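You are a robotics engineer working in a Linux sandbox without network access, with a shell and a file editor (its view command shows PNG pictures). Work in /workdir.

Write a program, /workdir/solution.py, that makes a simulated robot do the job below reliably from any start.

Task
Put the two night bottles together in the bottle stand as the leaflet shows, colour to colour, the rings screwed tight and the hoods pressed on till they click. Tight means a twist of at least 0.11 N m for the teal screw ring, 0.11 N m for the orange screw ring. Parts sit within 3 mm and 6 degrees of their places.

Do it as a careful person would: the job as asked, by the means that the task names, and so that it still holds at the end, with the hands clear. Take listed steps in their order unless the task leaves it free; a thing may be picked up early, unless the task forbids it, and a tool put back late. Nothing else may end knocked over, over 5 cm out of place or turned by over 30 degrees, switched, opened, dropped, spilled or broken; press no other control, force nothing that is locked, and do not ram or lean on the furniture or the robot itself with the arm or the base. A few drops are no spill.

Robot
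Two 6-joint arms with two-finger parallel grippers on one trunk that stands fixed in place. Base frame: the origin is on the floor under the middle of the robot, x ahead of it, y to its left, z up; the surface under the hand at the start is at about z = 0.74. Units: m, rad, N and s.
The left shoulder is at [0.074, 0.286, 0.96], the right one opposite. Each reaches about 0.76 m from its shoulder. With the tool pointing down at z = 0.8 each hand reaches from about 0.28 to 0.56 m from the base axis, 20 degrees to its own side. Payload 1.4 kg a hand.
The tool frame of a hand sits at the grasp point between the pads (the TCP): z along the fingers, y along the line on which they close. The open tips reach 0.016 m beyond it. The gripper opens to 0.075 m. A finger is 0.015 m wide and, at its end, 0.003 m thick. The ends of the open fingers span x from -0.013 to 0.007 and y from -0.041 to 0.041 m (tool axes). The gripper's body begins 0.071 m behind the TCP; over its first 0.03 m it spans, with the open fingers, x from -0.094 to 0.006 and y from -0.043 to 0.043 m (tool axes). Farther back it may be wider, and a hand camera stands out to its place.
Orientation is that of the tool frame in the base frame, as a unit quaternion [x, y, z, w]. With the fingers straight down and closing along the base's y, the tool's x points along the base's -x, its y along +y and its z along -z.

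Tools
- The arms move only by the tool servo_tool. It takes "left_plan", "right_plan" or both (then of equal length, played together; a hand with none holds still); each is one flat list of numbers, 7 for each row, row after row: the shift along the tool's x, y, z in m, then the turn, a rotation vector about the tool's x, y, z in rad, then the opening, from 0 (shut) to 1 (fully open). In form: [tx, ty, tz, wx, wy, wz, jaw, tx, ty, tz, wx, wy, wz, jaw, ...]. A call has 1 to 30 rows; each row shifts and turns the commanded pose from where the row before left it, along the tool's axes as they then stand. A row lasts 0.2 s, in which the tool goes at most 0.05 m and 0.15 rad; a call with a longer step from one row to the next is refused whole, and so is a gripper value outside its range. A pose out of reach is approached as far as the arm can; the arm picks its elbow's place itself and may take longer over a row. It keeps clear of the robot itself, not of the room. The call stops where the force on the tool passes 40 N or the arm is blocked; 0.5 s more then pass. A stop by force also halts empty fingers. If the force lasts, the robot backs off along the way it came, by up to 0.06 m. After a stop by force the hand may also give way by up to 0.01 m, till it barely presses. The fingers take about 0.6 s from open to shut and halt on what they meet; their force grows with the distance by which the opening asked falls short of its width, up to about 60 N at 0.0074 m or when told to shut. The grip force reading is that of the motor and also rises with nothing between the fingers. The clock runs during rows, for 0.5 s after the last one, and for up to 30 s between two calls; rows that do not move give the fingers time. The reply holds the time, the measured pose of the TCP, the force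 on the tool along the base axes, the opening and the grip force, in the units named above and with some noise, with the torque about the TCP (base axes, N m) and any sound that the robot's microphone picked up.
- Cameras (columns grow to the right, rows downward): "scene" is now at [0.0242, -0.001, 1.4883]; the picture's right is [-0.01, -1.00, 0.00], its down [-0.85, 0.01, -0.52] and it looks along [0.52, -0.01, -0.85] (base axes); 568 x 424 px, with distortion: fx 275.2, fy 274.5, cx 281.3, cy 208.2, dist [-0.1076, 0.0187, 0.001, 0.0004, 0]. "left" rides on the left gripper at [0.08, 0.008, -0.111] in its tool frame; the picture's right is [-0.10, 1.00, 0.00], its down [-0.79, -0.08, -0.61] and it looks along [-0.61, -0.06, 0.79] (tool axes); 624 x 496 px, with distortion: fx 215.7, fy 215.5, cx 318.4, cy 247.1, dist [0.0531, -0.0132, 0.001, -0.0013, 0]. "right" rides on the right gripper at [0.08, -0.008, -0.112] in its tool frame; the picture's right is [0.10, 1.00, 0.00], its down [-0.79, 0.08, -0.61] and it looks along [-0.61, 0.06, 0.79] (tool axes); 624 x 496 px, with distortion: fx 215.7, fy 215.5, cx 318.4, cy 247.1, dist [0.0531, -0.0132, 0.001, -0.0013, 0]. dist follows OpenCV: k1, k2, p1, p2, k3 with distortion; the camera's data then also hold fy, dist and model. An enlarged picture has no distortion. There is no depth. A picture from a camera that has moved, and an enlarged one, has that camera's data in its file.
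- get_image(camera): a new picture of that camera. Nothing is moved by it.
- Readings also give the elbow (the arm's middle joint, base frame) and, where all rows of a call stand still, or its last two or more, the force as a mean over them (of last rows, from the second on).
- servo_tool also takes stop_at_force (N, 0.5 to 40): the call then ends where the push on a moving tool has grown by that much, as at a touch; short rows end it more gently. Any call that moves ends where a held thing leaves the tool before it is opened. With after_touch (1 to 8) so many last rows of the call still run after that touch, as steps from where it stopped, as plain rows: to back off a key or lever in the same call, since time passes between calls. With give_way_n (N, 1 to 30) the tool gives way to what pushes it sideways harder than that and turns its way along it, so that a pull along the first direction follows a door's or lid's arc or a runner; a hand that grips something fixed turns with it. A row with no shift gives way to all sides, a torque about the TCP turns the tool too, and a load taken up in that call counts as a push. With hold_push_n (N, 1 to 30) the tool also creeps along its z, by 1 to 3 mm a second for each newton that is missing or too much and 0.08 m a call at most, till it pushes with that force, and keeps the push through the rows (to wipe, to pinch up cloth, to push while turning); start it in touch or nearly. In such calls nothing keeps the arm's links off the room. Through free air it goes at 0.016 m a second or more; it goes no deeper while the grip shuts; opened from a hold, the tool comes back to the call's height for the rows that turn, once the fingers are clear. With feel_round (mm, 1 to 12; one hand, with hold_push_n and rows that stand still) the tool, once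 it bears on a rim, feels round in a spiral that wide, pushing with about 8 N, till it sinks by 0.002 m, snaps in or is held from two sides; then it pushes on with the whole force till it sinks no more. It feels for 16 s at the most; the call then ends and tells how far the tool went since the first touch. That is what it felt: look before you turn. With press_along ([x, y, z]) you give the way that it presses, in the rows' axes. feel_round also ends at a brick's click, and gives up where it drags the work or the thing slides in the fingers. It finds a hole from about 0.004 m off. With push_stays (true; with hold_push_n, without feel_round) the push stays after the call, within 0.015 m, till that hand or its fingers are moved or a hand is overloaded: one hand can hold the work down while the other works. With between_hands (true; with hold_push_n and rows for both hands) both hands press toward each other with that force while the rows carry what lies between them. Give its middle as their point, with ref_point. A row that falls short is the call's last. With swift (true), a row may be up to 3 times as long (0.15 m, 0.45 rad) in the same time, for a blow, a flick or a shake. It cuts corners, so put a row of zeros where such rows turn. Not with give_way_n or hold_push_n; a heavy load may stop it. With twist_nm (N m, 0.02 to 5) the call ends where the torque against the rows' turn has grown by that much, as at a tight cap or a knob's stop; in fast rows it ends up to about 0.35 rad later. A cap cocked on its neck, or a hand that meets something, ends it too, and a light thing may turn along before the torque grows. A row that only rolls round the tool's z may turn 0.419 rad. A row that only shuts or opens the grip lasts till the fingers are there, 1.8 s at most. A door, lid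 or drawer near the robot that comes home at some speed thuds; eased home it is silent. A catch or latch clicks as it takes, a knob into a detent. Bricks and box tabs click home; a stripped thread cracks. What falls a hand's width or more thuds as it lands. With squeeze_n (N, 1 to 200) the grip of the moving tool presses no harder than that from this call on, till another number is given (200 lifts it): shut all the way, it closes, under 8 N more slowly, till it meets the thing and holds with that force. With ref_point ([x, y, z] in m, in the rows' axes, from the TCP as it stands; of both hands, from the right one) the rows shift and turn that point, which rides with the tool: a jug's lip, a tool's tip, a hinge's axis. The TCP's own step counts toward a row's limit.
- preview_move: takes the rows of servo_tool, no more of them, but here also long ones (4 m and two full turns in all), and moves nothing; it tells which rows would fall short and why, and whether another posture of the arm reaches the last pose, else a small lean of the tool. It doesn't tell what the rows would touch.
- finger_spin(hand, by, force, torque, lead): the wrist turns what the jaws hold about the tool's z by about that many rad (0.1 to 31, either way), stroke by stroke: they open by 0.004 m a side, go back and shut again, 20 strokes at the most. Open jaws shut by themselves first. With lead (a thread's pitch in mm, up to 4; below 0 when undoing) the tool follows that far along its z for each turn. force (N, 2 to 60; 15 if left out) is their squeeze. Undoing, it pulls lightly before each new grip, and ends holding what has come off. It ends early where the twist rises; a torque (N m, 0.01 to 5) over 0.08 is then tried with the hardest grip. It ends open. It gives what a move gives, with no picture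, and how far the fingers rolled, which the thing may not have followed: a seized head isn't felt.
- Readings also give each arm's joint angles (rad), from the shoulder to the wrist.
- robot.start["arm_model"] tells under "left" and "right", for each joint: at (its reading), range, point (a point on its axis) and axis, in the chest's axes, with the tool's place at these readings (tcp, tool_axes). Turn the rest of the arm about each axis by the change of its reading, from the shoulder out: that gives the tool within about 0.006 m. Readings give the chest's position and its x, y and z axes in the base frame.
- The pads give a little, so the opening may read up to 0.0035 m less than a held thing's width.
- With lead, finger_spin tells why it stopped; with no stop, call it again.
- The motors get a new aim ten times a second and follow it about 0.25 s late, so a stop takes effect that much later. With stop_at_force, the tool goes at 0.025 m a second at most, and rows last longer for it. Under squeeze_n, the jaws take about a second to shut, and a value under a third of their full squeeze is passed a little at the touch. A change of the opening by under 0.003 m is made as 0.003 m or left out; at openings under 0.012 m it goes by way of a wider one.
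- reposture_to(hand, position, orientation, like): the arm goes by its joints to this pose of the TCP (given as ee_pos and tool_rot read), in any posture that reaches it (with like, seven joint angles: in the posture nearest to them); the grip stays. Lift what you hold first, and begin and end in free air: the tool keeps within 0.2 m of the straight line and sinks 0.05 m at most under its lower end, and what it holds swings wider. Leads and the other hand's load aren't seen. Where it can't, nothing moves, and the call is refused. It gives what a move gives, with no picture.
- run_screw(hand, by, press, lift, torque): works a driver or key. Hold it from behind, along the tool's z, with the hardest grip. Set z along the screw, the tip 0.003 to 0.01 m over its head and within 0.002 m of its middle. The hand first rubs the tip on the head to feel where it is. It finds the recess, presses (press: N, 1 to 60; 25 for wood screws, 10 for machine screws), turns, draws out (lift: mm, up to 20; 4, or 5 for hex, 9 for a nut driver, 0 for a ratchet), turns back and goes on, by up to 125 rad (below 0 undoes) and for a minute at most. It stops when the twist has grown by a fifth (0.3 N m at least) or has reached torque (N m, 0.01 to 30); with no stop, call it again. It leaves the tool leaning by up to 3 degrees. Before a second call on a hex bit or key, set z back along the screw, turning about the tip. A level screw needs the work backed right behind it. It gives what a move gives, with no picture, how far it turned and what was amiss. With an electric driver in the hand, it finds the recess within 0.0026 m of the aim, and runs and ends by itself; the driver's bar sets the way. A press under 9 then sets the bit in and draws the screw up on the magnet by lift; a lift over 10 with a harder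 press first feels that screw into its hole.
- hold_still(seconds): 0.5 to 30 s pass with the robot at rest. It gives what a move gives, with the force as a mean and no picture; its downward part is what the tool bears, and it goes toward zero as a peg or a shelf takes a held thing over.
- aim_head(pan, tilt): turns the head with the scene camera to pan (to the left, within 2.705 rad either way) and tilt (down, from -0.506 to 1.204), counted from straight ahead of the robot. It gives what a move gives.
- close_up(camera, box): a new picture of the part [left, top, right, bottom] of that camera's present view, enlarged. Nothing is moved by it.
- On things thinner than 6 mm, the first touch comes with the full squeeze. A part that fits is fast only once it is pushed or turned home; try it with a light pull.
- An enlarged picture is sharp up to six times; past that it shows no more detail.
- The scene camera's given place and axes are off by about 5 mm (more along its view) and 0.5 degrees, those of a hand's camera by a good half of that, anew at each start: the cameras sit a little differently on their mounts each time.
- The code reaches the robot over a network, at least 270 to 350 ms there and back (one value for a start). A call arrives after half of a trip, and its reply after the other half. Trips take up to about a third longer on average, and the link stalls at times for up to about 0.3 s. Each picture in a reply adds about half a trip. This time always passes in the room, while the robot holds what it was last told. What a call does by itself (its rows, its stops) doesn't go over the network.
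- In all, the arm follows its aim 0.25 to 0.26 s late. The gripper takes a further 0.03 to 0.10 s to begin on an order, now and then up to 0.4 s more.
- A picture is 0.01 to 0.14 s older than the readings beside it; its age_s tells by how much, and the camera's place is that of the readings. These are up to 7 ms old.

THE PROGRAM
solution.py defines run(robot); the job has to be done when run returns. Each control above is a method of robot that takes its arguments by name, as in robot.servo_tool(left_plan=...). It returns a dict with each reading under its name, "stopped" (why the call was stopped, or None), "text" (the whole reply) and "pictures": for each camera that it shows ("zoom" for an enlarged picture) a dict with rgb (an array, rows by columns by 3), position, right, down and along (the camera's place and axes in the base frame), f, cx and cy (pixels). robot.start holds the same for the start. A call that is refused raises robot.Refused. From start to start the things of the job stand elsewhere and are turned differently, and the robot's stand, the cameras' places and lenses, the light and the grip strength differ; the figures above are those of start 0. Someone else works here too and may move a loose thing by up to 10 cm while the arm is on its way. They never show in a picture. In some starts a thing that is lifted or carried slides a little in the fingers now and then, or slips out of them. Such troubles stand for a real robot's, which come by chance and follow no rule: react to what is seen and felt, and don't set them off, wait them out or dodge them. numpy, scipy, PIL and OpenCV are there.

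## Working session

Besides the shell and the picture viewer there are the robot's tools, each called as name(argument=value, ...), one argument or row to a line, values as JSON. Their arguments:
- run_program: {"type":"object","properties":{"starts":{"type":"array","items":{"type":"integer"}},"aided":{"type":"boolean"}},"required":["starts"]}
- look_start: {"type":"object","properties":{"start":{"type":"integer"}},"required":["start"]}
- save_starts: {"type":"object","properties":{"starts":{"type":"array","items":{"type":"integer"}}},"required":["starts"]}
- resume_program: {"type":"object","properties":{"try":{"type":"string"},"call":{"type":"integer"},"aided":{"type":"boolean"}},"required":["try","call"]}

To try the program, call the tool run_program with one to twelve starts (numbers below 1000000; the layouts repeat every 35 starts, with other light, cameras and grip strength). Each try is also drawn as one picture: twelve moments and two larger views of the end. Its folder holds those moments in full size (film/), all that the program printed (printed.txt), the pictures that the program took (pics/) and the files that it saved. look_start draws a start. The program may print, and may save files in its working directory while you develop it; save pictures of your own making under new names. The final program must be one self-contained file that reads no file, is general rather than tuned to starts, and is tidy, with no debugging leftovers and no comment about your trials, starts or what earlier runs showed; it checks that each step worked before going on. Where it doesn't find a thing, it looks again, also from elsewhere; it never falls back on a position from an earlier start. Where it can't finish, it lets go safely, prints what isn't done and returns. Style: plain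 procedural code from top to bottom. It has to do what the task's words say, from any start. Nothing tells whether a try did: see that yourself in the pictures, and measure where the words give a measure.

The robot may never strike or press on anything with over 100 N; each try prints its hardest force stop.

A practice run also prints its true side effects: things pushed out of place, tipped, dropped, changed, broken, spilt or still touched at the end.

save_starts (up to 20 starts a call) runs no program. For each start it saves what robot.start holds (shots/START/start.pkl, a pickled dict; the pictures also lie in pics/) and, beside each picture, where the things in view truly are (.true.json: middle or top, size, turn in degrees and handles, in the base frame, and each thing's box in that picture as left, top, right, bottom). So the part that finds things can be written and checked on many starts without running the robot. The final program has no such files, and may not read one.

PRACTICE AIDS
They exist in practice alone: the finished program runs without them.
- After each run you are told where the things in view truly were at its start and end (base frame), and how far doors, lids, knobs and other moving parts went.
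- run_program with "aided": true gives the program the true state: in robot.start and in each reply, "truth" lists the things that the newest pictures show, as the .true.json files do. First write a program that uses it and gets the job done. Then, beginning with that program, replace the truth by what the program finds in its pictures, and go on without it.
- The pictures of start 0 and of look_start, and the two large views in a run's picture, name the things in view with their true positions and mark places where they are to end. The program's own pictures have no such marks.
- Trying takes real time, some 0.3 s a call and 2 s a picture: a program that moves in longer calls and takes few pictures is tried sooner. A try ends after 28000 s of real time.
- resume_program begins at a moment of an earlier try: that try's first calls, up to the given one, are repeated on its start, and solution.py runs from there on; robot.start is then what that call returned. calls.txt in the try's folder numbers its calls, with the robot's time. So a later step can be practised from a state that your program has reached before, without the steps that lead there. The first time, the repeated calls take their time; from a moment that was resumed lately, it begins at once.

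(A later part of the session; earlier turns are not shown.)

```bash
cd /workdir && cat src/c_filter.py src/d_motion.py
```

```text
# ---------------------------------------------------------------- the filter

# Standard deviations of the errors (m, rad).
SCENE_ERROR = [0.004, 0.004, 0.006] + [0.007] * 3
MOUNT_ERROR = [0.002, 0.002, 0.003] + [0.004] * 3
ARM_ERROR = [0.012, 0.012, 0.012, 0.012, 0.012, 0.05] + [0.01] * 3 + [0.003] * 3 + [0.02] * 3 + [0.003] * 3
POSTURE_ERROR = np.array([0.003] * 3 + [0.015] * 3)


def add_state(name, deviations, mean=0.0):
    """Gives the filter a block of unknowns, or starts an existing block anew."""
    if name not in S.block:
        S.block[name] = slice(len(S.x), len(S.x) + len(deviations))
        S.x, S.P = np.pad(S.x, (0, len(deviations))), np.pad(S.P, (0, len(deviations)))
    block = S.block[name]
    S.x[block], S.P[block], S.P[:, block] = mean, 0, 0
    S.P[block, block] = np.diag(np.square(deviations))


def loosen(name, deviations):
    S.P[S.block[name], S.block[name]] += np.diag(np.square(deviations))


def put_part(name, parent, position, deviations, R=np.eye(3)):
    """Sets where a part's foot is believed to be, in the frame of its parent (None: the base)."""
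    part = S.parts[name]
    part.parent, part.R, part.known = parent, R, True
    add_state(name, deviations, np.r_[position, 0, 0])


def located(name):
    """Whether the place of a part is known, and that of whatever it sits on."""
    return name not in S.parts or (S.parts[name].known and located(S.parts[name].parent))


def arm_error_basis(hand, p, R):
    """Shift and turn of the tool per unknown of the arm: joint offsets, sag, tool offset, base offset."""
    points, axes, _, _ = arm_frames(hand, solve_arm(hand, p, R)[0])
    joints = np.hstack([np.cross(axes, p - points), axes]).T
    masses = [(points[2] + points[3]) / 2, points[4]]
    sag = [np.cross(masses[0] - points[1], -UP) @ axes[1] + np.cross(masses[1] - points[1], -UP) @ axes[1],
           np.cross(masses[0] - points[2], -UP) @ axes[2] + np.cross(masses[1] - points[2], -UP) @ axes[2],
           np.cross((points[4] + p) / 2 - points[3], -UP) @ axes[3] * 4]
    return np.hstack([joints, joints[:, 1:4] * sag, np.kron(np.eye(2), R), np.eye(6)[:, :3]])


def note_pose(hand, p, R):
    """Takes in a hand's pose as read. What was learnt about its last posture fades as it moves."""
    arm = S.arms[hand]
    joints = solve_arm(hand, p, R)[0]
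    change = np.linalg.norm(p - arm.noted[0]) + 0.1 * np.linalg.norm(rotvec(R @ arm.noted[1].T))
    if change > 0.002:
        keep = np.exp(-change / 0.15)
        block = S.block[hand + " posture"]
        S.x[block] *= keep
        S.P[block] *= keep
        S.P[:, block] *= keep
        loosen(hand + " posture", POSTURE_ERROR * np.sqrt(1 - keep ** 2))
        arm.noted = p, R
    arm.read, arm.joints, arm.basis = (p, R), joints, arm_error_basis(hand, p, R)


def note_reply(reply):
    if "left_ee_pos" in reply:
        S.reply = reply
        for hand in SIDE:
            note_pose(hand, *read_pose(reply, hand))
    return reply


def read_pose(reply, hand):
    return np.array(reply[hand + "_ee_pos"], float), Rotation.from_quat(reply[hand + "_tool_rot"]).as_matrix()


def frame(name):
    """Best estimate of the pose of a hand or part, and its twist per change of the filter's state."""
    G = np.zeros((6, len(S.x)))
    if name is None:
        return np.zeros(3), np.eye(3), G
    if name in SIDE:
        arm = S.arms[name]
        error = arm.basis @ S.x[S.block[name]] + S.x[S.block[name + " posture"]]
        p, R = arm.read[0] + error[:3], rot(error[3:]) @ arm.read[1]
        G[:, S.block[name + " posture"]] = about(p)
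        G[:, S.block[name]] = about(p) @ arm.basis
        return p, R, G
    part, x = S.parts[name], S.x[S.block[name]]
    p, R, G = frame(part.parent)
    p, own = p + R @ x[:3], R @ part.R
    G[:, S.block[name]] = np.hstack([about(p, R)[:, :3], about(p, own)[:, 3:5]])
    return p, own @ rot([x[3], x[4], 0]), G


def middle_of(name):
    p, R, _ = frame(name)
    return p + R[:, 2] * SHAPES[S.parts[name].kind].height / 2


def aim(view):
    """Brings the view's camera pose up to date with the filter."""
    if view.camera in SIDE:
        p, R, view.G = frame(view.camera)
        p, R = p + R @ S.arms[view.camera].mount[0], R @ S.arms[view.camera].mount[1]
    else:
        (p, R), view.G = view.read, np.zeros((6, len(S.x)))
    block = S.block[view.camera + " camera"]
    view.p, view.R = p + R @ S.x[block][:3], R @ rot(S.x[block][3:])
    view.G[:, block] = about(view.p, R)
    return view


def take_in(camera, picture):
    view = make_view(camera, picture)
    if camera in SIDE:
        offset, turn = S.arms[camera].mount
        R = view.read[1] @ turn.T
        note_pose(camera, view.read[0] - R @ offset, R)
    return aim(view)


def update(G, fit, slack):
    """Takes in a fit of the twist G @ state, which also holds an error of covariance slack."""
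    gain = S.P @ G.T @ np.linalg.inv(np.eye(6) + fit.H @ (G @ S.P @ G.T + slack))
    S.x = S.x + gain @ fit.b
    S.P = S.P - gain @ fit.H @ G @ S.P
    S.P = (S.P + S.P.T) / 2


def fit_part(view, name):
    """Fits a part's outline near where the filter expects it; None if too little of it is in view."""
    aim(view)
    p, R, G = frame(name)
    G = G - view.G
    shape = SHAPES[S.parts[name].kind]
    middle = p + R[:, 2] * shape.height / 2
    if not in_picture(view, middle, -0.05 * view.f[0] / np.linalg.norm(middle - view.p)):
        return None
    distance = np.linalg.norm(middle - view.p)
    pixel = distance / view.f[0]
    rough = 2.0 if S.parts[name].kind in ("bottle", "hood") else 1.0
    M = about(middle, turn_onto(UP, unit(middle - view.p)))
    size_error = 0.003 + 0.25 * pixel / shape.radius
    slack = M @ np.diag(np.square([0.0001 + 0.2 * pixel] * 2 + [distance * size_error] + [0.005 + size_error] * 3)) \
        @ M.T * rough
    shares = []

    def trace(twist):
        points, tangents, share = visible_outline(view, name, moved(twist, p, middle), rot(twist[3:]) @ R)
        shares.append(share)
        return points, tangents

    spread = G @ S.P @ G.T + slack
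    fit = fit_outline(view, trace, middle, spread)
    if fit is None or shares[-1] < 0.15:
        return None
    fit.G, fit.slack, fit.share = G, slack, shares[-1]
    fit.surprise = fit.twist @ np.linalg.solve(spread, fit.twist)
    fit.good = fit.quality > {"teat": 0.3, "bottle": 0.35, "hood": 0.35}.get(S.parts[name].kind, 0.45) and fit.surprise < 30
    return fit


def observe(view, names):
    """Fits these parts in the view, and takes in the fits that are good. Returns all fits by name."""
    fits = {}
    for name in names:
        fit = fit_part(view, name) if located(name) else None
        if fit is not None:
            fits[name] = fit
            if fit.good:
                update(fit.G, fit, fit.slack)
    return fits


def observe_fingers(view):
    """Finds the empty fingers in their hand's picture, which tells how the camera sits on its mount."""
    hand = view.camera
    p, R, G = frame(hand)
    pieces = list(zip(FINGER_OUTLINE, FINGER_OUTLINE[1:], (12, 6, 6, 3, 14, 12)))
    points = np.vstack([np.linspace(a, b, 2 * count + 1)[1::2] for a, b, count in pieces])
    tangents = np.vstack([[unit(b - a)] * count for a, b, count in pieces])
    points += [0, S.reply[hand + "_opening"] / 2, 0]
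    points, tangents = (np.vstack([v, v * [1, -1, 1]]) @ R.T for v in (points, tangents))
    seen = in_picture(aim(view), p + points)
    slack = about(p) @ np.diag(np.square([0.0002] * 3 + [0.003] * 3)) @ about(p).T
    G = G - view.G
    fit = fit_outline(view, lambda twist: (moved(twist, p + points[seen], p), tangents[seen]), p, G @ S.P @ G.T + slack)
    if fit is not None and fit.quality > 0.5:
        update(G, fit, slack)
    return fit


def start_filter(reply):
    S.x, S.P, S.block, S.arms, S.parts = np.zeros(0), np.zeros((0, 0)), {}, {}, {}
    S.leaflet, S.clicks = None, 0
    add_state("scene camera", SCENE_ERROR)
    for hand in SIDE:
        p, R = read_pose(reply, hand)
        position, axes = make_view(hand, reply["pictures"][hand]).read
        S.arms[hand] = SimpleNamespace(noted=(p, R), command=(p, R), jaw=1.0, astray=False, watching=False,
                                       mount=((position - p) @ R, R.T @ axes))
        add_state(hand, ARM_ERROR)
        add_state(hand + " posture", POSTURE_ERROR)
        add_state(hand + " camera", MOUNT_ERROR)
    for colour in COLOURS:
        for kind in PROFILES:
            S.parts[f"{colour} {kind}"] = SimpleNamespace(kind=kind, colour=colour, known=False, parent=None,
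                                                           seated=False, fast=False)
            add_state(f"{colour} {kind}", [0.0] * 5)
    note_reply(reply)
    S.whole = {camera: take_in(camera, reply["pictures"][camera]) for camera in SIDE}




# ---------------------------------------------------------------- moving and looking

TOUCH = 7.0     # an upward force over this is more than the joints' friction


class Setback(Exception):
    """A step did not work; the text says what was seen or felt."""


def require(condition, text):
    if not condition:
        raise Setback(text)


def call(tool, **arguments):
    reply = note_reply(getattr(S.robot, tool)(**arguments))
    S.clicks += any(line.startswith("heard") and ("snap" in line or "click" in line) for line in reply["text"].split("\n"))
    return reply


def reading_for(hand, p, R):
    """The pose that a hand must read for its tool to be truly at p, R."""
    now, turned, _ = frame(hand)
    keep = np.exp(-(np.linalg.norm(p - now) + 0.1 * np.linalg.norm(rotvec(R @ turned.T))) / 0.15)
    read = p, R
    for _ in range(2):
        error = arm_error_basis(hand, *read) @ S.x[S.block[hand]] + keep * S.x[S.block[hand + " posture"]]
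        read = p - error[:3], rot(-error[3:]) @ R
    return read


def play(hand, poses, step=0.04, turn=0.13, rest=2, **options):
    """Leads the commanded pose through these poses, then rests. Returns the last reply."""
    arm = S.arms[hand]
    rows, (p, R) = [], arm.command
    for goal, axes in poses:
        swing = rotvec(R.T @ axes)
        count = int(max(1, np.ceil(np.linalg.norm(goal - p) / step), np.ceil(np.linalg.norm(swing) / turn)))
        rows += [[*((goal - p) @ R @ rot(swing * i / count) / count), *(swing / count), arm.jaw] for i in range(count)]
        p, R = goal, axes
    rows += [[0.0] * 6 + [arm.jaw]] * rest
    for first in range(0, len(rows), 30):
        reply = call("servo_tool", **{hand + "_plan": np.ravel(rows[first:first + 30]).tolist()}, **options)
        if "out of reach" in reply["text"]:
            reply["stopped"] = "out of reach"
        if reply["stopped"]:
            p, R = arm.read
            break
    arm.command = p, R
    arm.astray |= bool(reply["stopped"]) or "hold_push_n" in options
    return reply


def nudge(hand, shift=np.zeros(3), rotation=np.eye(3), **options):
    p, R = S.arms[hand].command
    return play(hand, [(p + shift, rotation @ R)], **options)


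def set_jaws(hand, width, rest=2, **options):
    S.arms[hand].jaw = float(np.clip(width / OPEN, 0, 1))
    return play(hand, [], rest=rest, **options)


def upward_force(hand):
    return S.reply.get(hand + "_mean force", S.reply[hand + "_ft_force"])[2]


def check_move(hand, reply):
    name = held_by(hand)
    require(name is None or gripping(hand, name), f"the {name} slipped out of the {hand} hand")
    require(reply["stopped"] in (None, "out of reach"), f"the {hand} hand {reply['stopped']}")


def gripping(hand, name):
    kind = S.parts[name].kind
    return -(0.3 if kind in SOFT else 0.15) * GRIPS[kind][1] < S.reply[hand + "_opening"] - GRIPS[kind][1] < 0.0025


def travel(hand, p, R):
    """Moves a hand through free air. If its commanded pose is not known exactly, that is set anew first."""
    arm = S.arms[hand]
    arm.watching = False
    if arm.astray:
        arm.command, arm.astray = arm.read, False
        with suppress(S.robot.Refused):
            call("reposture_to", hand=hand, position=arm.read[0].tolist(), like=S.reply[hand + "_joint angles"],
                 orientation=Rotation.from_matrix(arm.read[1]).as_quat().tolist())
    check_move(hand, play(hand, [reading_for(hand, *pose) for pose in plan_route(hand, p, R)], rest=4))


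def park(hand):
    spot = np.array([0.25, 0.5 * SIDE[hand], 1.0])
    if np.linalg.norm(frame(hand)[0] - spot) > 0.04:
        travel(hand, spot, tool_axes(0, 0))


def offset_from(hand, goal, way):
    """How far the tool stands off the pose goal() along way, and its miss across that."""
    miss = goal()[0] - frame(hand)[0]
    return -miss @ way, miss - (miss @ way) * way


def approach(hand, goal, way, end, stride, steer=0.8):
    """Goes against way in strides till the pose goal() is only end away. False if the tool meets something first.

    The joints' play makes the tool jump aside where it turns back, so the course is only corrected on the way down."""
    for _ in range(20):
        gap, aside = offset_from(hand, goal, way)
        if gap < end + 0.0008:
            return True
        down = (gap - end) / np.ceil((gap - end) / stride)
        check_move(hand, nudge(hand, steer * aside - way * down, rot(steer * rotvec(goal()[1] @ frame(hand)[1].T)),
                               rest=3, step=np.clip(down / 3, 0.002, 0.015)))
        if upward_force(hand) > TOUCH:
            break
    return False


def line_up(hand, goal, way, end, tolerance):
    """Approaches till the pose goal() is only end away, and again from higher up if it is not met closely enough."""
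    for again in range(4):
        if again:
            rise(hand, 0.012, way)
        free = approach(hand, goal, way, end, 0.004)
        gap, aside = offset_from(hand, goal, way)
        require(free or gap < end + 0.002, f"the {hand} hand meets something on its way down")
        if np.linalg.norm(aside) < tolerance * (1 + 0.4 * again):
            return
    raise Setback(f"the {hand} hand does not get to its place")


def braced(hand, p, R, force):
    """The pose to command for the tool to stay at p, R under an upward force, since the joints are soft."""
    points, axes, _, _ = arm_frames(hand, solve_arm(hand, p, R)[0])
    J = np.hstack([np.cross(axes, p - points), axes]).T
    give = J @ (J[2] * force / JOINT_STIFFNESS)
    return p - give[:3], rot(-give[3:]) @ R


def bear_down(hand, force):
    """Adds this much to the downward push, without pushing sideways."""
    p, R = S.arms[hand].read
    spot, axes = braced(hand, p, R, force)
    return nudge(hand, spot - p, axes @ R.T, step=0.003, rest=3)


def unload(hand):
    """Eases off until the tool no longer presses."""
    for _ in range(6):
        force = upward_force(hand)
        if force < 4:
            break
        bear_down(hand, 1 - force)
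    S.arms[hand].command = S.arms[hand].read[0], S.arms[hand].command[1]


def rise(hand, height, way=UP):
    check_move(hand, nudge(hand, way * height, step=np.clip(height / 6, 0.004, 0.015), rest=2))


def whole_view(camera):
    S.whole[camera] = take_in(camera, S.robot.get_image(camera=camera)["pictures"][camera])
    return S.whole[camera]


def enlarged_view(camera, point, radius):
    """An enlarged picture of what lies within radius of the point."""
    whole = aim(S.whole[camera])
    half = radius * whole.f[1] / max((point - whole.p) @ whole.R[:, 2], 0.03)
    half = np.clip(half, whole.size[1] / 12, whole.size[1] / 2 - 1) * whole.size / whole.size[1]
    middle = np.clip(project(whole, point), half, whole.size - half)
    box = [int(v) for v in (*(middle - half), *(middle + half))]
    return take_in(camera, S.robot.close_up(camera=camera, box=box)["pictures"]["zoom"])
```

```bash
cd /workdir && cat src/e_search.py src/f_plan.py
```

```text
# ---------------------------------------------------------------- searching the table

def ramp(x, low, high):
    return np.clip((x - low) / (high - low), 0, 1)


def table_grid(x, y, step):
    return np.stack(np.meshgrid(np.arange(*x, step), np.arange(*y, step), [TABLE], indexing="ij"), -1)[:, :, 0]


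def material_maps(view):
    """How much each pixel looks like each material, judged against the colour of the table."""
    logs = np.log(view.rgb + 8)
    grid = table_grid((0.28, 0.72), (-0.55, 0.55), 0.01).reshape(-1, 3)
    grid = grid[in_picture(view, grid)]
    red, green, blue = np.moveaxis(logs - np.median(sample(logs, project(view, grid)[None])[0], axis=0), -1, 0)
    cold, bluish = ramp(green - red, 0.35, 0.5), ramp(blue - green, 0.4, 0.5)
    maps = {"blue": cold * bluish, "teal": cold * (1 - bluish), "orange": ramp(red - blue, 0.15, 0.3),
            "pale": ramp(blue - red, 0.12, 0.24) * (1 - cold) * ramp(green, 0.0, 0.2)}
    for colour in COLOURS:
        maps[f"{colour} glass"] = cv2.morphologyEx(maps["pale"] + maps[colour], cv2.MORPH_CLOSE, np.ones((4, 4)))
    return maps


def evidence(view, kind, colour=None):
    """Where the picture shows the material of a part, and where nothing else explains the picture."""
    material = {"tube": "blue", "teat": "pale", "sleeve": "pale", "bottle": f"{colour} glass"}.get(kind, colour)
    free = view.free if material in ("blue", colour) else view.free * view.off_plates
    return view.maps[material] * free, free


def find_leaflet(view):
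    """Finds the leaflet's lower edge, a long pale line on the table. Returns its middle and axes."""
    grid = table_grid((0.5, 1.0), (-0.65, 0.65), 0.004)
    pale = sample(material_maps(view)["pale"], project(view, grid))
    cells = np.stack(np.mgrid[-30:31, -62:63], -1) * 0.004
    found = []
    for yaw in np.radians(np.arange(-24, 25)):
        R = rot(UP * yaw)
        depth, across = np.moveaxis(np.abs(cells @ R[:2, :2] - [0.008, 0]), -1, 0)
        inner = (depth < 0.008) & (across < LEAFLET[1] / 2)
        outer = (depth < 0.024) & (across < LEAFLET[1] / 2 + 0.016) & ~inner & (cells @ R[:2, 0] < 0.016)
        score = cv2.filter2D(pale, -1, inner / inner.sum() - outer / outer.sum())[10:95]
        found.append((score.max(), grid[10:95].reshape(-1, 3)[score.argmax()], R))
    return max(found, key=lambda f: f[0])[1:]


def resting(kind, middle, tilt, heading):
    """The pose of a part that rests on the table with its middle over this point."""
    shape = SHAPES[kind]
    R = rot(np.array([-np.sin(heading), np.cos(heading), 0]) * tilt)
    foot = middle - R[:, 2] * shape.height / 2
    return np.r_[foot[:2], TABLE - (shape.skin @ R[2]).min() * (tilt > 0)], R


def silhouette(view, skin, p, R):
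    """Pixels that a thing covers, pixels just outside it, and the spacing of both."""
    cell = 0.002 * view.f[0] / np.linalg.norm(p - view.p)
    uv = project(view, p + skin @ R.T) / cell
    corner = uv.min(0) - 4
    mask = np.zeros((uv.max(0) - corner + 5).astype(int), np.uint8)
    mask[tuple((uv - corner + 0.5).astype(int).T)] = 1
    mask = cv2.morphologyEx(mask, cv2.MORPH_CLOSE, np.ones((2, 2)))
    rim = cv2.dilate(mask, np.ones((5, 5))) > cv2.dilate(mask, np.ones((3, 3)))
    return [(np.argwhere(cells) + corner - 0.5) * cell for cells in (cv2.erode(mask, np.ones((3, 3))), rim)] + [cell]


def claim(view, name):
    """Marks the pixels of a known part as explained."""
    p, R, _ = frame(name)
    if in_picture(view, p, -60):
        inside, _, cell = silhouette(view, SHAPES[S.parts[name].kind].skin, p, R)
        for u, v in inside:
            cv2.circle(view.free, (round(u), round(v)), round(2 * cell), 0, -1)
    kind = S.parts[name].kind
    if kind in PLATES and plate_pose(kind) and in_picture(view, p, -200):
        p, R = plate_pose(kind)
        corners = np.array([(x, y, z) for x in (-0.5, 0.5) for y in (-0.5, 0.5) for z in (0, 1)]) * PLATES[kind][:3]
        cv2.fillConvexPoly(view.off_plates, cv2.convexHull(project(view, p + corners @ R.T).astype(np.int32)), 0)


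def cover(view, material, free, skin, p, R, reach, least_seen=0.5):
    """Slides a thing by up to reach. Returns the shifts, in m and in pixels, and how well each suits its colour."""
    shifts = np.stack(np.mgrid[-8:9, -8:9, :1], -1).reshape(-1, 3) * reach / 8
    middle = p + R @ skin.mean(0)
    pixels = (project(view, middle + shifts) - project(view, middle))[:, None]
    inside, outside = (cells[::len(cells) // 120 + 1] + pixels for cells in silhouette(view, skin, p, R)[:2])
    fill = sample(material, inside).mean(1) / np.maximum(sample(free, inside).mean(1), least_seen)
    return shifts, pixels, fill - sample(material, outside).mean(1)


def match(view, name, middle, tilt, heading, reach):
    """Slides a resting part by up to reach, to where its colour and outline suit the picture best."""
    kind = S.parts[name].kind
    p, R = resting(kind, middle, tilt, heading)
    result = SimpleNamespace(score=0.0, view=view, name=name, middle=middle, tilt=tilt, heading=heading)
    points, tangents, _ = visible_outline(view, name, p, R)
    if len(points) >= 20:
        every = len(points) // 80 + 1
        uv, normal, _ = outline_in_picture(view, points[::every], tangents[::every])
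        shifts, pixels, score = cover(view, *evidence(view, kind, S.parts[name].colour), SHAPES[kind].skin, p, R, reach)
        score *= 0.4 + 0.6 * np.minimum(edge_strength(view, uv + pixels, normal[None]) / 0.05, 1).mean(1)
        result.score, result.middle = score.max(), middle + shifts[score.argmax()]
    return result


def patches(view, material, height, radius):
    """Points at this height over the table where the picture shows a patch of the material."""
    grid = table_grid(*TABLE_AREA, 0.004) + UP * height
    mass = sample(material, project(view, grid)) * in_picture(view, grid)
    mass = cv2.GaussianBlur(mass, (0, 0), radius * 150) - cv2.GaussianBlur(mass, (0, 0), radius * 450)
    peaks = (mass == cv2.dilate(mass, np.ones((9, 9)))) & (mass > 0.15)
    return grid[peaks][np.argsort(-mass[peaks])[:6]]


def find_holder(views):
    """Finds the tube holder by its pale silhouette, and notes its two sleeves."""
    length, width, thickness, _ = PLATES["sleeve"]
    plate = np.mgrid[-length / 2:length / 2:0.002, -width / 2:width / 2:0.002, :thickness:3j].reshape(3, -1).T
    sleeves = np.array([[-0.03, 0, 0], [0.03, 0, 0]])
    skin = np.vstack([plate, *(SHAPES["sleeve"].skin + at for at in sleeves)])
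    found = [(0.0,)]
    for view in views:
        material, free = evidence(view, "sleeve")
        for peak in patches(view, material, 0.01, 0.04):
            for heading in np.radians(np.arange(0, 180, 7.5)):
                p, R = peak - UP * 0.01, rot(UP * heading)
                shifts, _, score = cover(view, material, free, skin, p, R, 0.024, least_seen=0.9)
                found.append((score.max(), p + shifts[score.argmax()], R, view))
    best = max(found, key=lambda f: f[0])
    if best[0] > 0.65:
        for colour, at in zip(COLOURS, sleeves):
            accept(f"{colour} sleeve", best[1] + best[2] @ at, np.eye(3), best[3], views)


def refine(guess):
    for reach, swing in ((0.008, 0.14), (0.003, 0.06)):
        guess = max((match(guess.view, guess.name, guess.middle, guess.tilt, guess.heading + turn, reach)
                     for turn in ((-swing, 0, swing) if np.sin(guess.tilt) > 0.1 else (0,))), key=lambda g: g.score)
    return guess


def guesses(view, name, tilts):
    """The best match of a part at each unexplained patch of its colour, for each tilt."""
    kind, found = S.parts[name].kind, []
    for tilt in np.radians(tilts):
        p, R = resting(kind, np.zeros(3), tilt, 0)
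        height = p[2] - TABLE + R[2, 2] * SHAPES[kind].height * (0.8 if kind == "tube" else 0.5)
        for peak in patches(view, evidence(view, kind, S.parts[name].colour)[0], height, SHAPES[kind].radius):
            headings = np.arange(16 if np.sin(tilt) > 0.1 else 1) * np.pi / 8
            best = max((match(view, name, peak, tilt, heading, 0.028) for heading in headings), key=lambda g: g.score)
            if best.score > 0.25:
                found.append(refine(best))
    return found


def put_resting(name, p, R):
    lying = abs(R[2, 2]) < 0.99
    put_part(name, None, p, [0.006, 0.006] + ([0.003, 0.08, 0.08] if lying else [0.0003, 0.003, 0.003]), R)


def accept(name, p, R, view, views):
    """Notes a part that was found in one of the views, and marks it as explained in all of them."""
    put_resting(name, p, R)
    observe(view, [name])
    for other in views:
        claim(aim(other), name)


def merit(guess):
    """Weighs a guess by its colour match and by how closely its outline can be fitted."""
    put_resting(guess.name, *resting(S.parts[guess.name].kind, guess.middle, guess.tilt, guess.heading))
    fit = fit_part(guess.view, guess.name)
    S.parts[guess.name].known = False
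    return guess.score + (fit.quality if fit else 0) - (0.1 if guess.tilt else 0)


def search_kind(views, kind, tilts, least):
    missing = [name for name, part in S.parts.items() if part.kind == kind and not part.known]
    found = [guess for view in views for name in missing for guess in guesses(view, name, tilts)]
    while found:
        best = max(found, key=lambda g: g.score)
        if best.score < least:
            break
        if len(tilts) > 1:
            best = max((g for g in found if g.name == best.name and g.score > best.score - 0.15), key=merit)
        accept(best.name, *resting(kind, best.middle, best.tilt, best.heading), best.view, views)
        found = [refine(g) if np.linalg.norm((g.middle - best.middle)[:2]) < 0.1 else g
                 for g in found if g.name != best.name]


def search(views):
    """Looks in these views for all the parts whose place is not known, the clear ones first."""
    for view in views:
        view.maps = material_maps(aim(view))
        view.free, view.off_plates = np.ones((2, *view.size[::-1]), np.float32)
        cv2.fillPoly(view.free, [project(view, leaflet_corners()).astype(np.int32)], 0)
        for name in S.parts:
            if located(name):
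                claim(view, name)
    for kind in ("socket", "hood", "ring", "tube", "teat", "bottle"):
        search_kind(views, kind, (0,), 0.85)
    if plate_pose("sleeve") is None:
        find_holder(views)
    for kind in ("socket", "hood", "ring", "tube", "bottle", "teat"):
        search_kind(views, kind, (0, *TILTS.get(kind, ())), 0.6)


def plate_pose(kind):
    """The middle and the axes of the plate under the sockets or the sleeves; None if it is not known."""
    if not all(S.parts[f"{colour} {kind}"].known for colour in COLOURS):
        return None
    a, b = (frame(f"{colour} {kind}")[0] for colour in COLOURS)
    R = rot(UP * np.arctan2(b[1] - a[1], b[0] - a[0]))
    return (a + b) / 2 - R[:, 1] * (0.006 if kind == "socket" else 0), R


def leaflet_corners():
    p, R = S.leaflet
    return p + np.array([(LEAFLET[0] * up, LEAFLET[1] / 2 * side, LEAFLET[2] * up)
                         for up, side in ((0, 1), (0, -1), (1, -1), (1, 1))]) @ R.T


# ---------------------------------------------------------------- planning

AZIMUTHS = np.radians(np.arange(0, 360, 10))
CRUISE = TABLE + 0.118      # over this height the hands clear whatever stands loose on the table
FAR = 0.03                  # clearances are not worked out beyond this


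def piece_points(slabs, spacing):
    """Points on the surface of a convex piece of the gripper."""
    points = []
    for a, b in zip(slabs, slabs[1:]):
        for t in np.linspace(0, 1, int(abs(a[0] - b[0]) / spacing) + 2):
            z, x0, x1, y0, y1 = np.add(np.multiply(a, 1 - t), np.multiply(b, t))
            xs, ys = (np.linspace(low, high, int((high - low) / spacing) + 2) for low, high in ((x0, x1), (y0, y1)))
            points += [(x, y, z) for x in xs for y in ys if t == 0 or x in xs[[0, -1]] or y in ys[[0, -1]]]
    return np.array(points) / 1000


FINGER_POINTS = np.vstack([piece_points(slabs, spacing) for slabs, spacing in zip(FINGER_PIECES, (6, 10, 22))])
BODY_POINTS = np.vstack([piece_points(slabs, 16) for slabs in BODY_PIECES])


def gripper_points(opening):
    finger = FINGER_POINTS + [0, opening / 2, 0]
    return np.vstack([finger, finger * [1, -1, 1], BODY_POINTS]).astype(np.float32)


def part_distance(kind, local):
    table = SHAPES[kind].distance
    r = np.minimum(np.hypot(local[..., 0], local[..., 1]) * 1000 + 0.5, table.shape[1] - 1)
    return table[np.clip(local[..., 2] * 1000 + 40.5, 0, len(table) - 1).astype(int), r.astype(int)]


def free_distance(points, skip=()):
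    """How far points are from the nearest obstacle over the table, up to FAR."""
    flat = points.reshape(-1, 3)
    x, y, z = np.ascontiguousarray(flat.T)
    distance = np.minimum(np.maximum(x - 0.18, z - 0.9), FAR)
    distance = np.minimum(distance, np.maximum(np.hypot(x - 0.06, np.abs(y) - 0.3) - 0.07, z - 1.02))
    if S.leaflet is not None:
        depth, across, height = ((flat - S.leaflet[0]) @ S.leaflet[1]).T
        face = (height * LEAFLET[0] - depth * LEAFLET[2]) / np.hypot(LEAFLET[0], LEAFLET[2])
        distance = np.minimum(distance, np.max([face, np.abs(across) - LEAFLET[1] / 2, height - LEAFLET[2]], 0) - 0.006)
    for kind, (length, width, thickness, corner) in PLATES.items():
        if plate_pose(kind):
            p, R = plate_pose(kind)
            near = np.flatnonzero(z < TABLE + thickness + FAR)
            local = (flat[near] - p) @ R
            aside = np.linalg.norm(np.maximum(np.abs(local[:, :2]) - [length / 2, width / 2] + corner, 0), axis=1)
            distance[near] = np.minimum(distance[near], np.hypot(np.maximum(aside - corner, 0),
                                                                 np.maximum(local[:, 2] - thickness, 0)))
    for name, part in S.parts.items():
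        if located(name) and name not in skip and part.parent not in SIDE:
            p, R, _ = frame(name)
            shape = SHAPES[part.kind]
            middle, bound = p + R[:, 2] * shape.height / 2, np.hypot(shape.radius, shape.height / 2) + FAR
            near = np.flatnonzero((np.abs(x - middle[0]) < bound) & (np.abs(y - middle[1]) < bound)
                                  & (z < middle[2] + bound))
            distance[near] = np.minimum(distance[near], part_distance(part.kind, (flat[near] - p) @ R))
    return distance.reshape(points.shape[:-1])


def placed(points, p, R):
    """Points of the tool frame in the base frame, for each of the poses p, R."""
    return p[..., None, :].astype(np.float32) + points @ np.swapaxes(R, -1, -2).astype(np.float32)


def reach_margin(hand, p, R):
    """How far the arm is from its nearest limit at these poses, in rad, allowing for its readings' error."""
    (now, turned, _), read = frame(hand), S.arms[hand].read
    joints, spare = solve_arm(hand, p + R @ ((read[0] - now) @ turned), R @ (turned.T @ read[1]))
    return np.minimum(np.minimum(joints - JOINT_LOW, JOINT_HIGH - joints).min(-1), spare * 12)


def way_in(R):
    """The direction, nearest to the vertical, in which open jaws can leave what lies between them."""
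    return unit(UP - R[..., 1] * R[..., 2:, 1])


def cruise_rise(points, p, R):
    """How far the tool has to rise for all these points of it to be at the cruising height."""
    return CRUISE - p[..., 2] - (R[..., 2, :] @ points.T).min(-1)


def hover_rise(hand, p, R, least):
    """How far over p the tool hovers: by least, and on to the cruising height as far as the arm reaches."""
    heights = np.linspace(max(least, cruise_rise(gripper_points(OPEN), p, R)), least, 8)
    margins = reach_margin(hand, p + heights[:, None] * UP, np.broadcast_to(R, (8, 3, 3)))
    return heights[np.argmax(np.minimum(margins, 0.08))]


def grip_table(grip):
    """Tool poses for a grip, in the part's frame, by lean and azimuth."""
    height, width, _, leans = GRIPS[grip]
    R = tool_axes(AZIMUTHS, leans[:, None])
    overlap = np.minimum(0.003 + 0.005 * ramp(np.abs(leans), 0.8, 1.5), width / 3)
    on_axis = np.stack([0.0007 + 0.003 * np.sin(leans), 0 * leans, 0.016 - overlap], -1)
    p = -np.einsum("laij,lj->lai", R, on_axis)
    p[..., 2] = height - (R[..., 2, :] @ np.array([[0.0065, 0, 0.016], [-0.005, 0, 0.016]]).T).min(-1)
    return p, R


def rate(hand, p, R, opening, rise, skip):
    """The cost of working at each of these tool poses and of rising from it; infinite where it can't be done."""
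    way = way_in(R)
    margin = np.min([reach_margin(hand, p + shift, R) for shift in (-0.004 * UP, way * 0.04, UP * rise)], 0)
    points = gripper_points(opening)
    need = np.interp(points[:, 2], [-0.06, 0.01], [0.007, 0.002])
    over_table = (p[..., 2:] + R[..., 2, :] @ points.T - TABLE - need).min(-1)
    able = (margin > 0.03) & (way[..., 2] > 0.5) & (R[..., 2, 2] < 0.1) & (over_table > -0.0005)
    path = p[able][:, None] + way[able][:, None] * np.array([0, 0.012, 0.03, 0.055])[:, None]
    cloud = placed(points, path, R[able][:, None])
    room = np.minimum((free_distance(cloud, skip) - need).min((1, 2), initial=FAR), 4 * over_table[able] + 0.002)
    slant = np.arccos(np.clip(-R[able][:, 2, 2], -1, 1))
    cost = np.full(able.shape, np.inf)
    cost[able] = np.where(room > 0, 0.08 / margin[able] + 2 * ramp(-room, -0.014, 0) ** 2 + slant ** 2 + 0.3 * slant
                          + (R[able][:, 2, 0] > 0) * slant + 2 * R[able][:, 2, 1] ** 2
                          + 0.1 * np.abs(solve_arm(hand, p[able], R[able])[0][:, 5]), np.inf)
    return cost


def jaw_widths(grip):
    """Openings for going round a part: a roomy one and one for tight places."""
    return min(OPEN, GRIPS[grip][1] + 0.022), GRIPS[grip][1] + 0.009


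def stack_of(name):
    """The socket that a part belongs on, and what is seated there."""
    names = [f"{S.parts[name].colour} {kind}" for kind in SEATS]
    return [f"{S.parts[name].colour} socket", *(other for other in names if S.parts[other].seated and other != name)]


def seat_of(name):
    """A part's place on the stand: its pose there, what it rests on and goes down past, and how far."""
    below, height, depth, close = SEATS[S.parts[name].kind]
    base = f"{S.parts[name].colour} {below}"
    return SimpleNamespace(pose=lambda: (frame(base)[0] + UP * height, np.eye(3)), base=base, support=stack_of(name),
                           depth=depth, close=close)


def spot_for(pose):
    """A place on the table, in the form that seat_of gives."""
    return SimpleNamespace(pose=lambda: pose, base=None, support=[], depth=0.02, close=0.0)


def rate_grips(hand, grip, pose, opening, rise, skip):
    """The cost of each tool pose of grip_table on a part at this pose."""
    p, R = grip_table(grip)
    return rate(hand, pose[0] + p @ pose[1].T, pose[1] @ R, opening, rise, skip)


def cheapest(plans):
    return min((plan for plan in plans if plan and np.isfinite(plan.cost)), key=lambda plan: plan.cost, default=None)


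def rate_picks(name, pose, grips):
    """The cost of every way to pick up a part at this pose, by hand, grip and opening."""
    skip = [name, *stack_of(name)] if S.parts[name].parent in S.parts else [name]
    return {(hand, grip, opening): rate_grips(hand, grip, pose, opening, 0.045, skip) + extra
            for hand in SIDE for grip in grips for opening, extra in zip(jaw_widths(grip), (0, 0.8))}


def plan_move(name, picks, place):
    """The best of these picks for taking a part to the place; None if there is none."""
    plans, there = [], {}
    for (hand, grip, opening), cost in picks.items():
        if np.isfinite(cost).any():
            if (hand, grip) not in there:
                there[hand, grip] = rate_grips(hand, grip, place.pose(), jaw_widths(grip)[1], place.depth + 0.015,
                                               [name, *place.support]).min(1, keepdims=True)
            total = cost + there[hand, grip]
            best = np.unravel_index(total.argmin(), total.shape)
            plans.append(SimpleNamespace(cost=total[best], hand=hand, grip=grip, opening=opening, index=best))
    return cheapest(plans)


def free_spots(name):
    """Points on the table that have room round them, the best first."""
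    grid = table_grid((0.3, 0.56), (-0.42, 0.43), 0.02).reshape(-1, 3)
    room = np.full(len(grid), 0.13)
    for other, part in S.parts.items():
        if other != name and part.known and part.parent is None:
            size = {"socket": 0.06, "sleeve": 0.04}.get(part.kind, 0.03)
            room = np.minimum(room, np.linalg.norm((grid - middle_of(other))[:, :2], axis=1) - size)
    merit, spots = room - 0.15 * np.linalg.norm(grid - [0.42, 0, TABLE], axis=1), []
    while len(spots) < 5 and merit.max() > -0.01:
        spots.append(grid[merit.argmax()])
        merit[np.linalg.norm(grid - spots[-1], axis=1) < 0.12] = -1
    return spots


def stopovers(name):
    """Poses in which a part can be let go on the table, by the cost of taking it on from there to its seat."""
    kind, stops = S.parts[name].kind, []
    for spot in free_spots(name):
        for tilt in sorted({settled for _, settled in RELEASES[kind]}):
            for heading in np.radians(np.arange(0, 360, 30)):
                if tilt or not heading:
                    pose = resting(kind, spot, np.radians(tilt), heading)
                    onward = plan_move(name, rate_picks(name, pose, [kind]), seat_of(name))
                stops += [SimpleNamespace(cost=(onward.cost if onward else 12 + tilt / 30) + abs(let_go - tilt) / 30, rest=pose,
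                                          place=spot_for(resting(kind, spot, np.radians(let_go), heading)))
                          for let_go, settled in RELEASES[kind] if settled == tilt and (let_go or not heading)]
    return sorted(stops, key=lambda stop: stop.cost)


def plan_pick(name):
    """How to pick a part up, and whether it first has to be put down elsewhere to get a better grip."""
    kind, pose = S.parts[name].kind, frame(name)[:2]
    picks = rate_picks(name, pose, [kind])
    best, stops = plan_move(name, picks, seat_of(name)), None
    if best is None or best.cost > 4.5:
        picks.update(rate_picks(name, pose, SPARE_GRIPS.get(kind, ())))
        candidates = stopovers(name) if any(np.isfinite(cost).any() for cost in picks.values()) else []
        for stop in candidates:
            if best and best.cost < stop.cost + 1.5:
                break
            plan = plan_move(name, picks, stop.place)
            if plan and (best is None or plan.cost + stop.cost + 0.5 < best.cost):
                best, stops, plan.cost = plan, candidates, plan.cost + stop.cost + 0.5
    require(best is not None, f"the {name} can't be reached")
    return best, stops


def held_by(hand):
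    return next((name for name, part in S.parts.items() if part.known and part.parent == hand), None)


def moving_points(hand):
    """Points of the gripper and of what it holds, in the tool frame."""
    points, name = gripper_points(S.reply[hand + "_opening"]), held_by(hand)
    if name is None:
        return points
    (p, R, _), (foot, axes, _) = frame(hand), frame(name)
    return np.vstack([points, (foot + SHAPES[S.parts[name].kind].skin[::17] @ axes.T - p) @ R]).astype(np.float32)


def raised(hand, p, R, rise):
    """Joint angles for a pose that is raised, and drawn towards the shoulder as far as that takes."""
    spots = p + UP * rise + np.arange(0, 0.25, 0.01)[:, None] * unit((shoulder(hand) - p) * [1, 1, 0])
    axes = np.broadcast_to(R, (len(spots), 3, 3))
    joints = solve_arm(hand, spots, axes)[0][np.argmax(np.minimum(reach_margin(hand, spots, axes), 0.06))]
    return np.clip(joints, JOINT_LOW + 0.02, JOINT_HIGH - 0.02)


def plan_route(hand, p, R):
    """Tool poses along a path to p, R that is straight in the joints, by way of higher poses if need be."""
    now, turned, _ = frame(hand)
    points, routes = moving_points(hand), []
    for first, second in ((0, 0), (0.03, 0.03), (0.07, 0), (0, 0.07), (0.07, 0.07), (0.12, 0.12), (0.18, 0.18)):
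        stations = [solve_arm(hand, now, turned)[0], raised(hand, now, turned, first), raised(hand, p, R, second),
                    solve_arm(hand, p, R)[0]]
        joints = np.vstack([np.linspace(a, b, int(np.abs(b - a).max() / 0.03) + 2) for a, b in zip(stations, stations[1:])])
        spots, axes = (np.array(column) for column in zip(*(arm_frames(hand, q)[2:] for q in joints)))
        cloud = placed(points, spots, axes)
        room = np.minimum(free_distance(cloud), cloud[..., 2] - CRUISE + FAR).min(1)
        steps = np.maximum(np.linalg.norm(np.diff(spots, axis=0), axis=1),
                           0.3 * np.abs(np.diff(joints, axis=0)).max(1))
        gone = np.r_[0, np.cumsum(steps)]
        wanted = np.minimum(np.minimum(room[0] + 0.2 * gone, room[-1] + 0.2 * (gone[-1] - gone)) - 0.004, 0.022)
        marks = np.searchsorted(gone, np.linspace(0, gone[-1], int(gone[-1] / 0.03) + 2)[1:-1])
        routes.append(((room - wanted).min(), [(spots[i], axes[i]) for i in marks] + [(p, R)]))
        if routes[-1][0] >= 0:
            break
    return max(routes, key=lambda route: route[0])[1]
```

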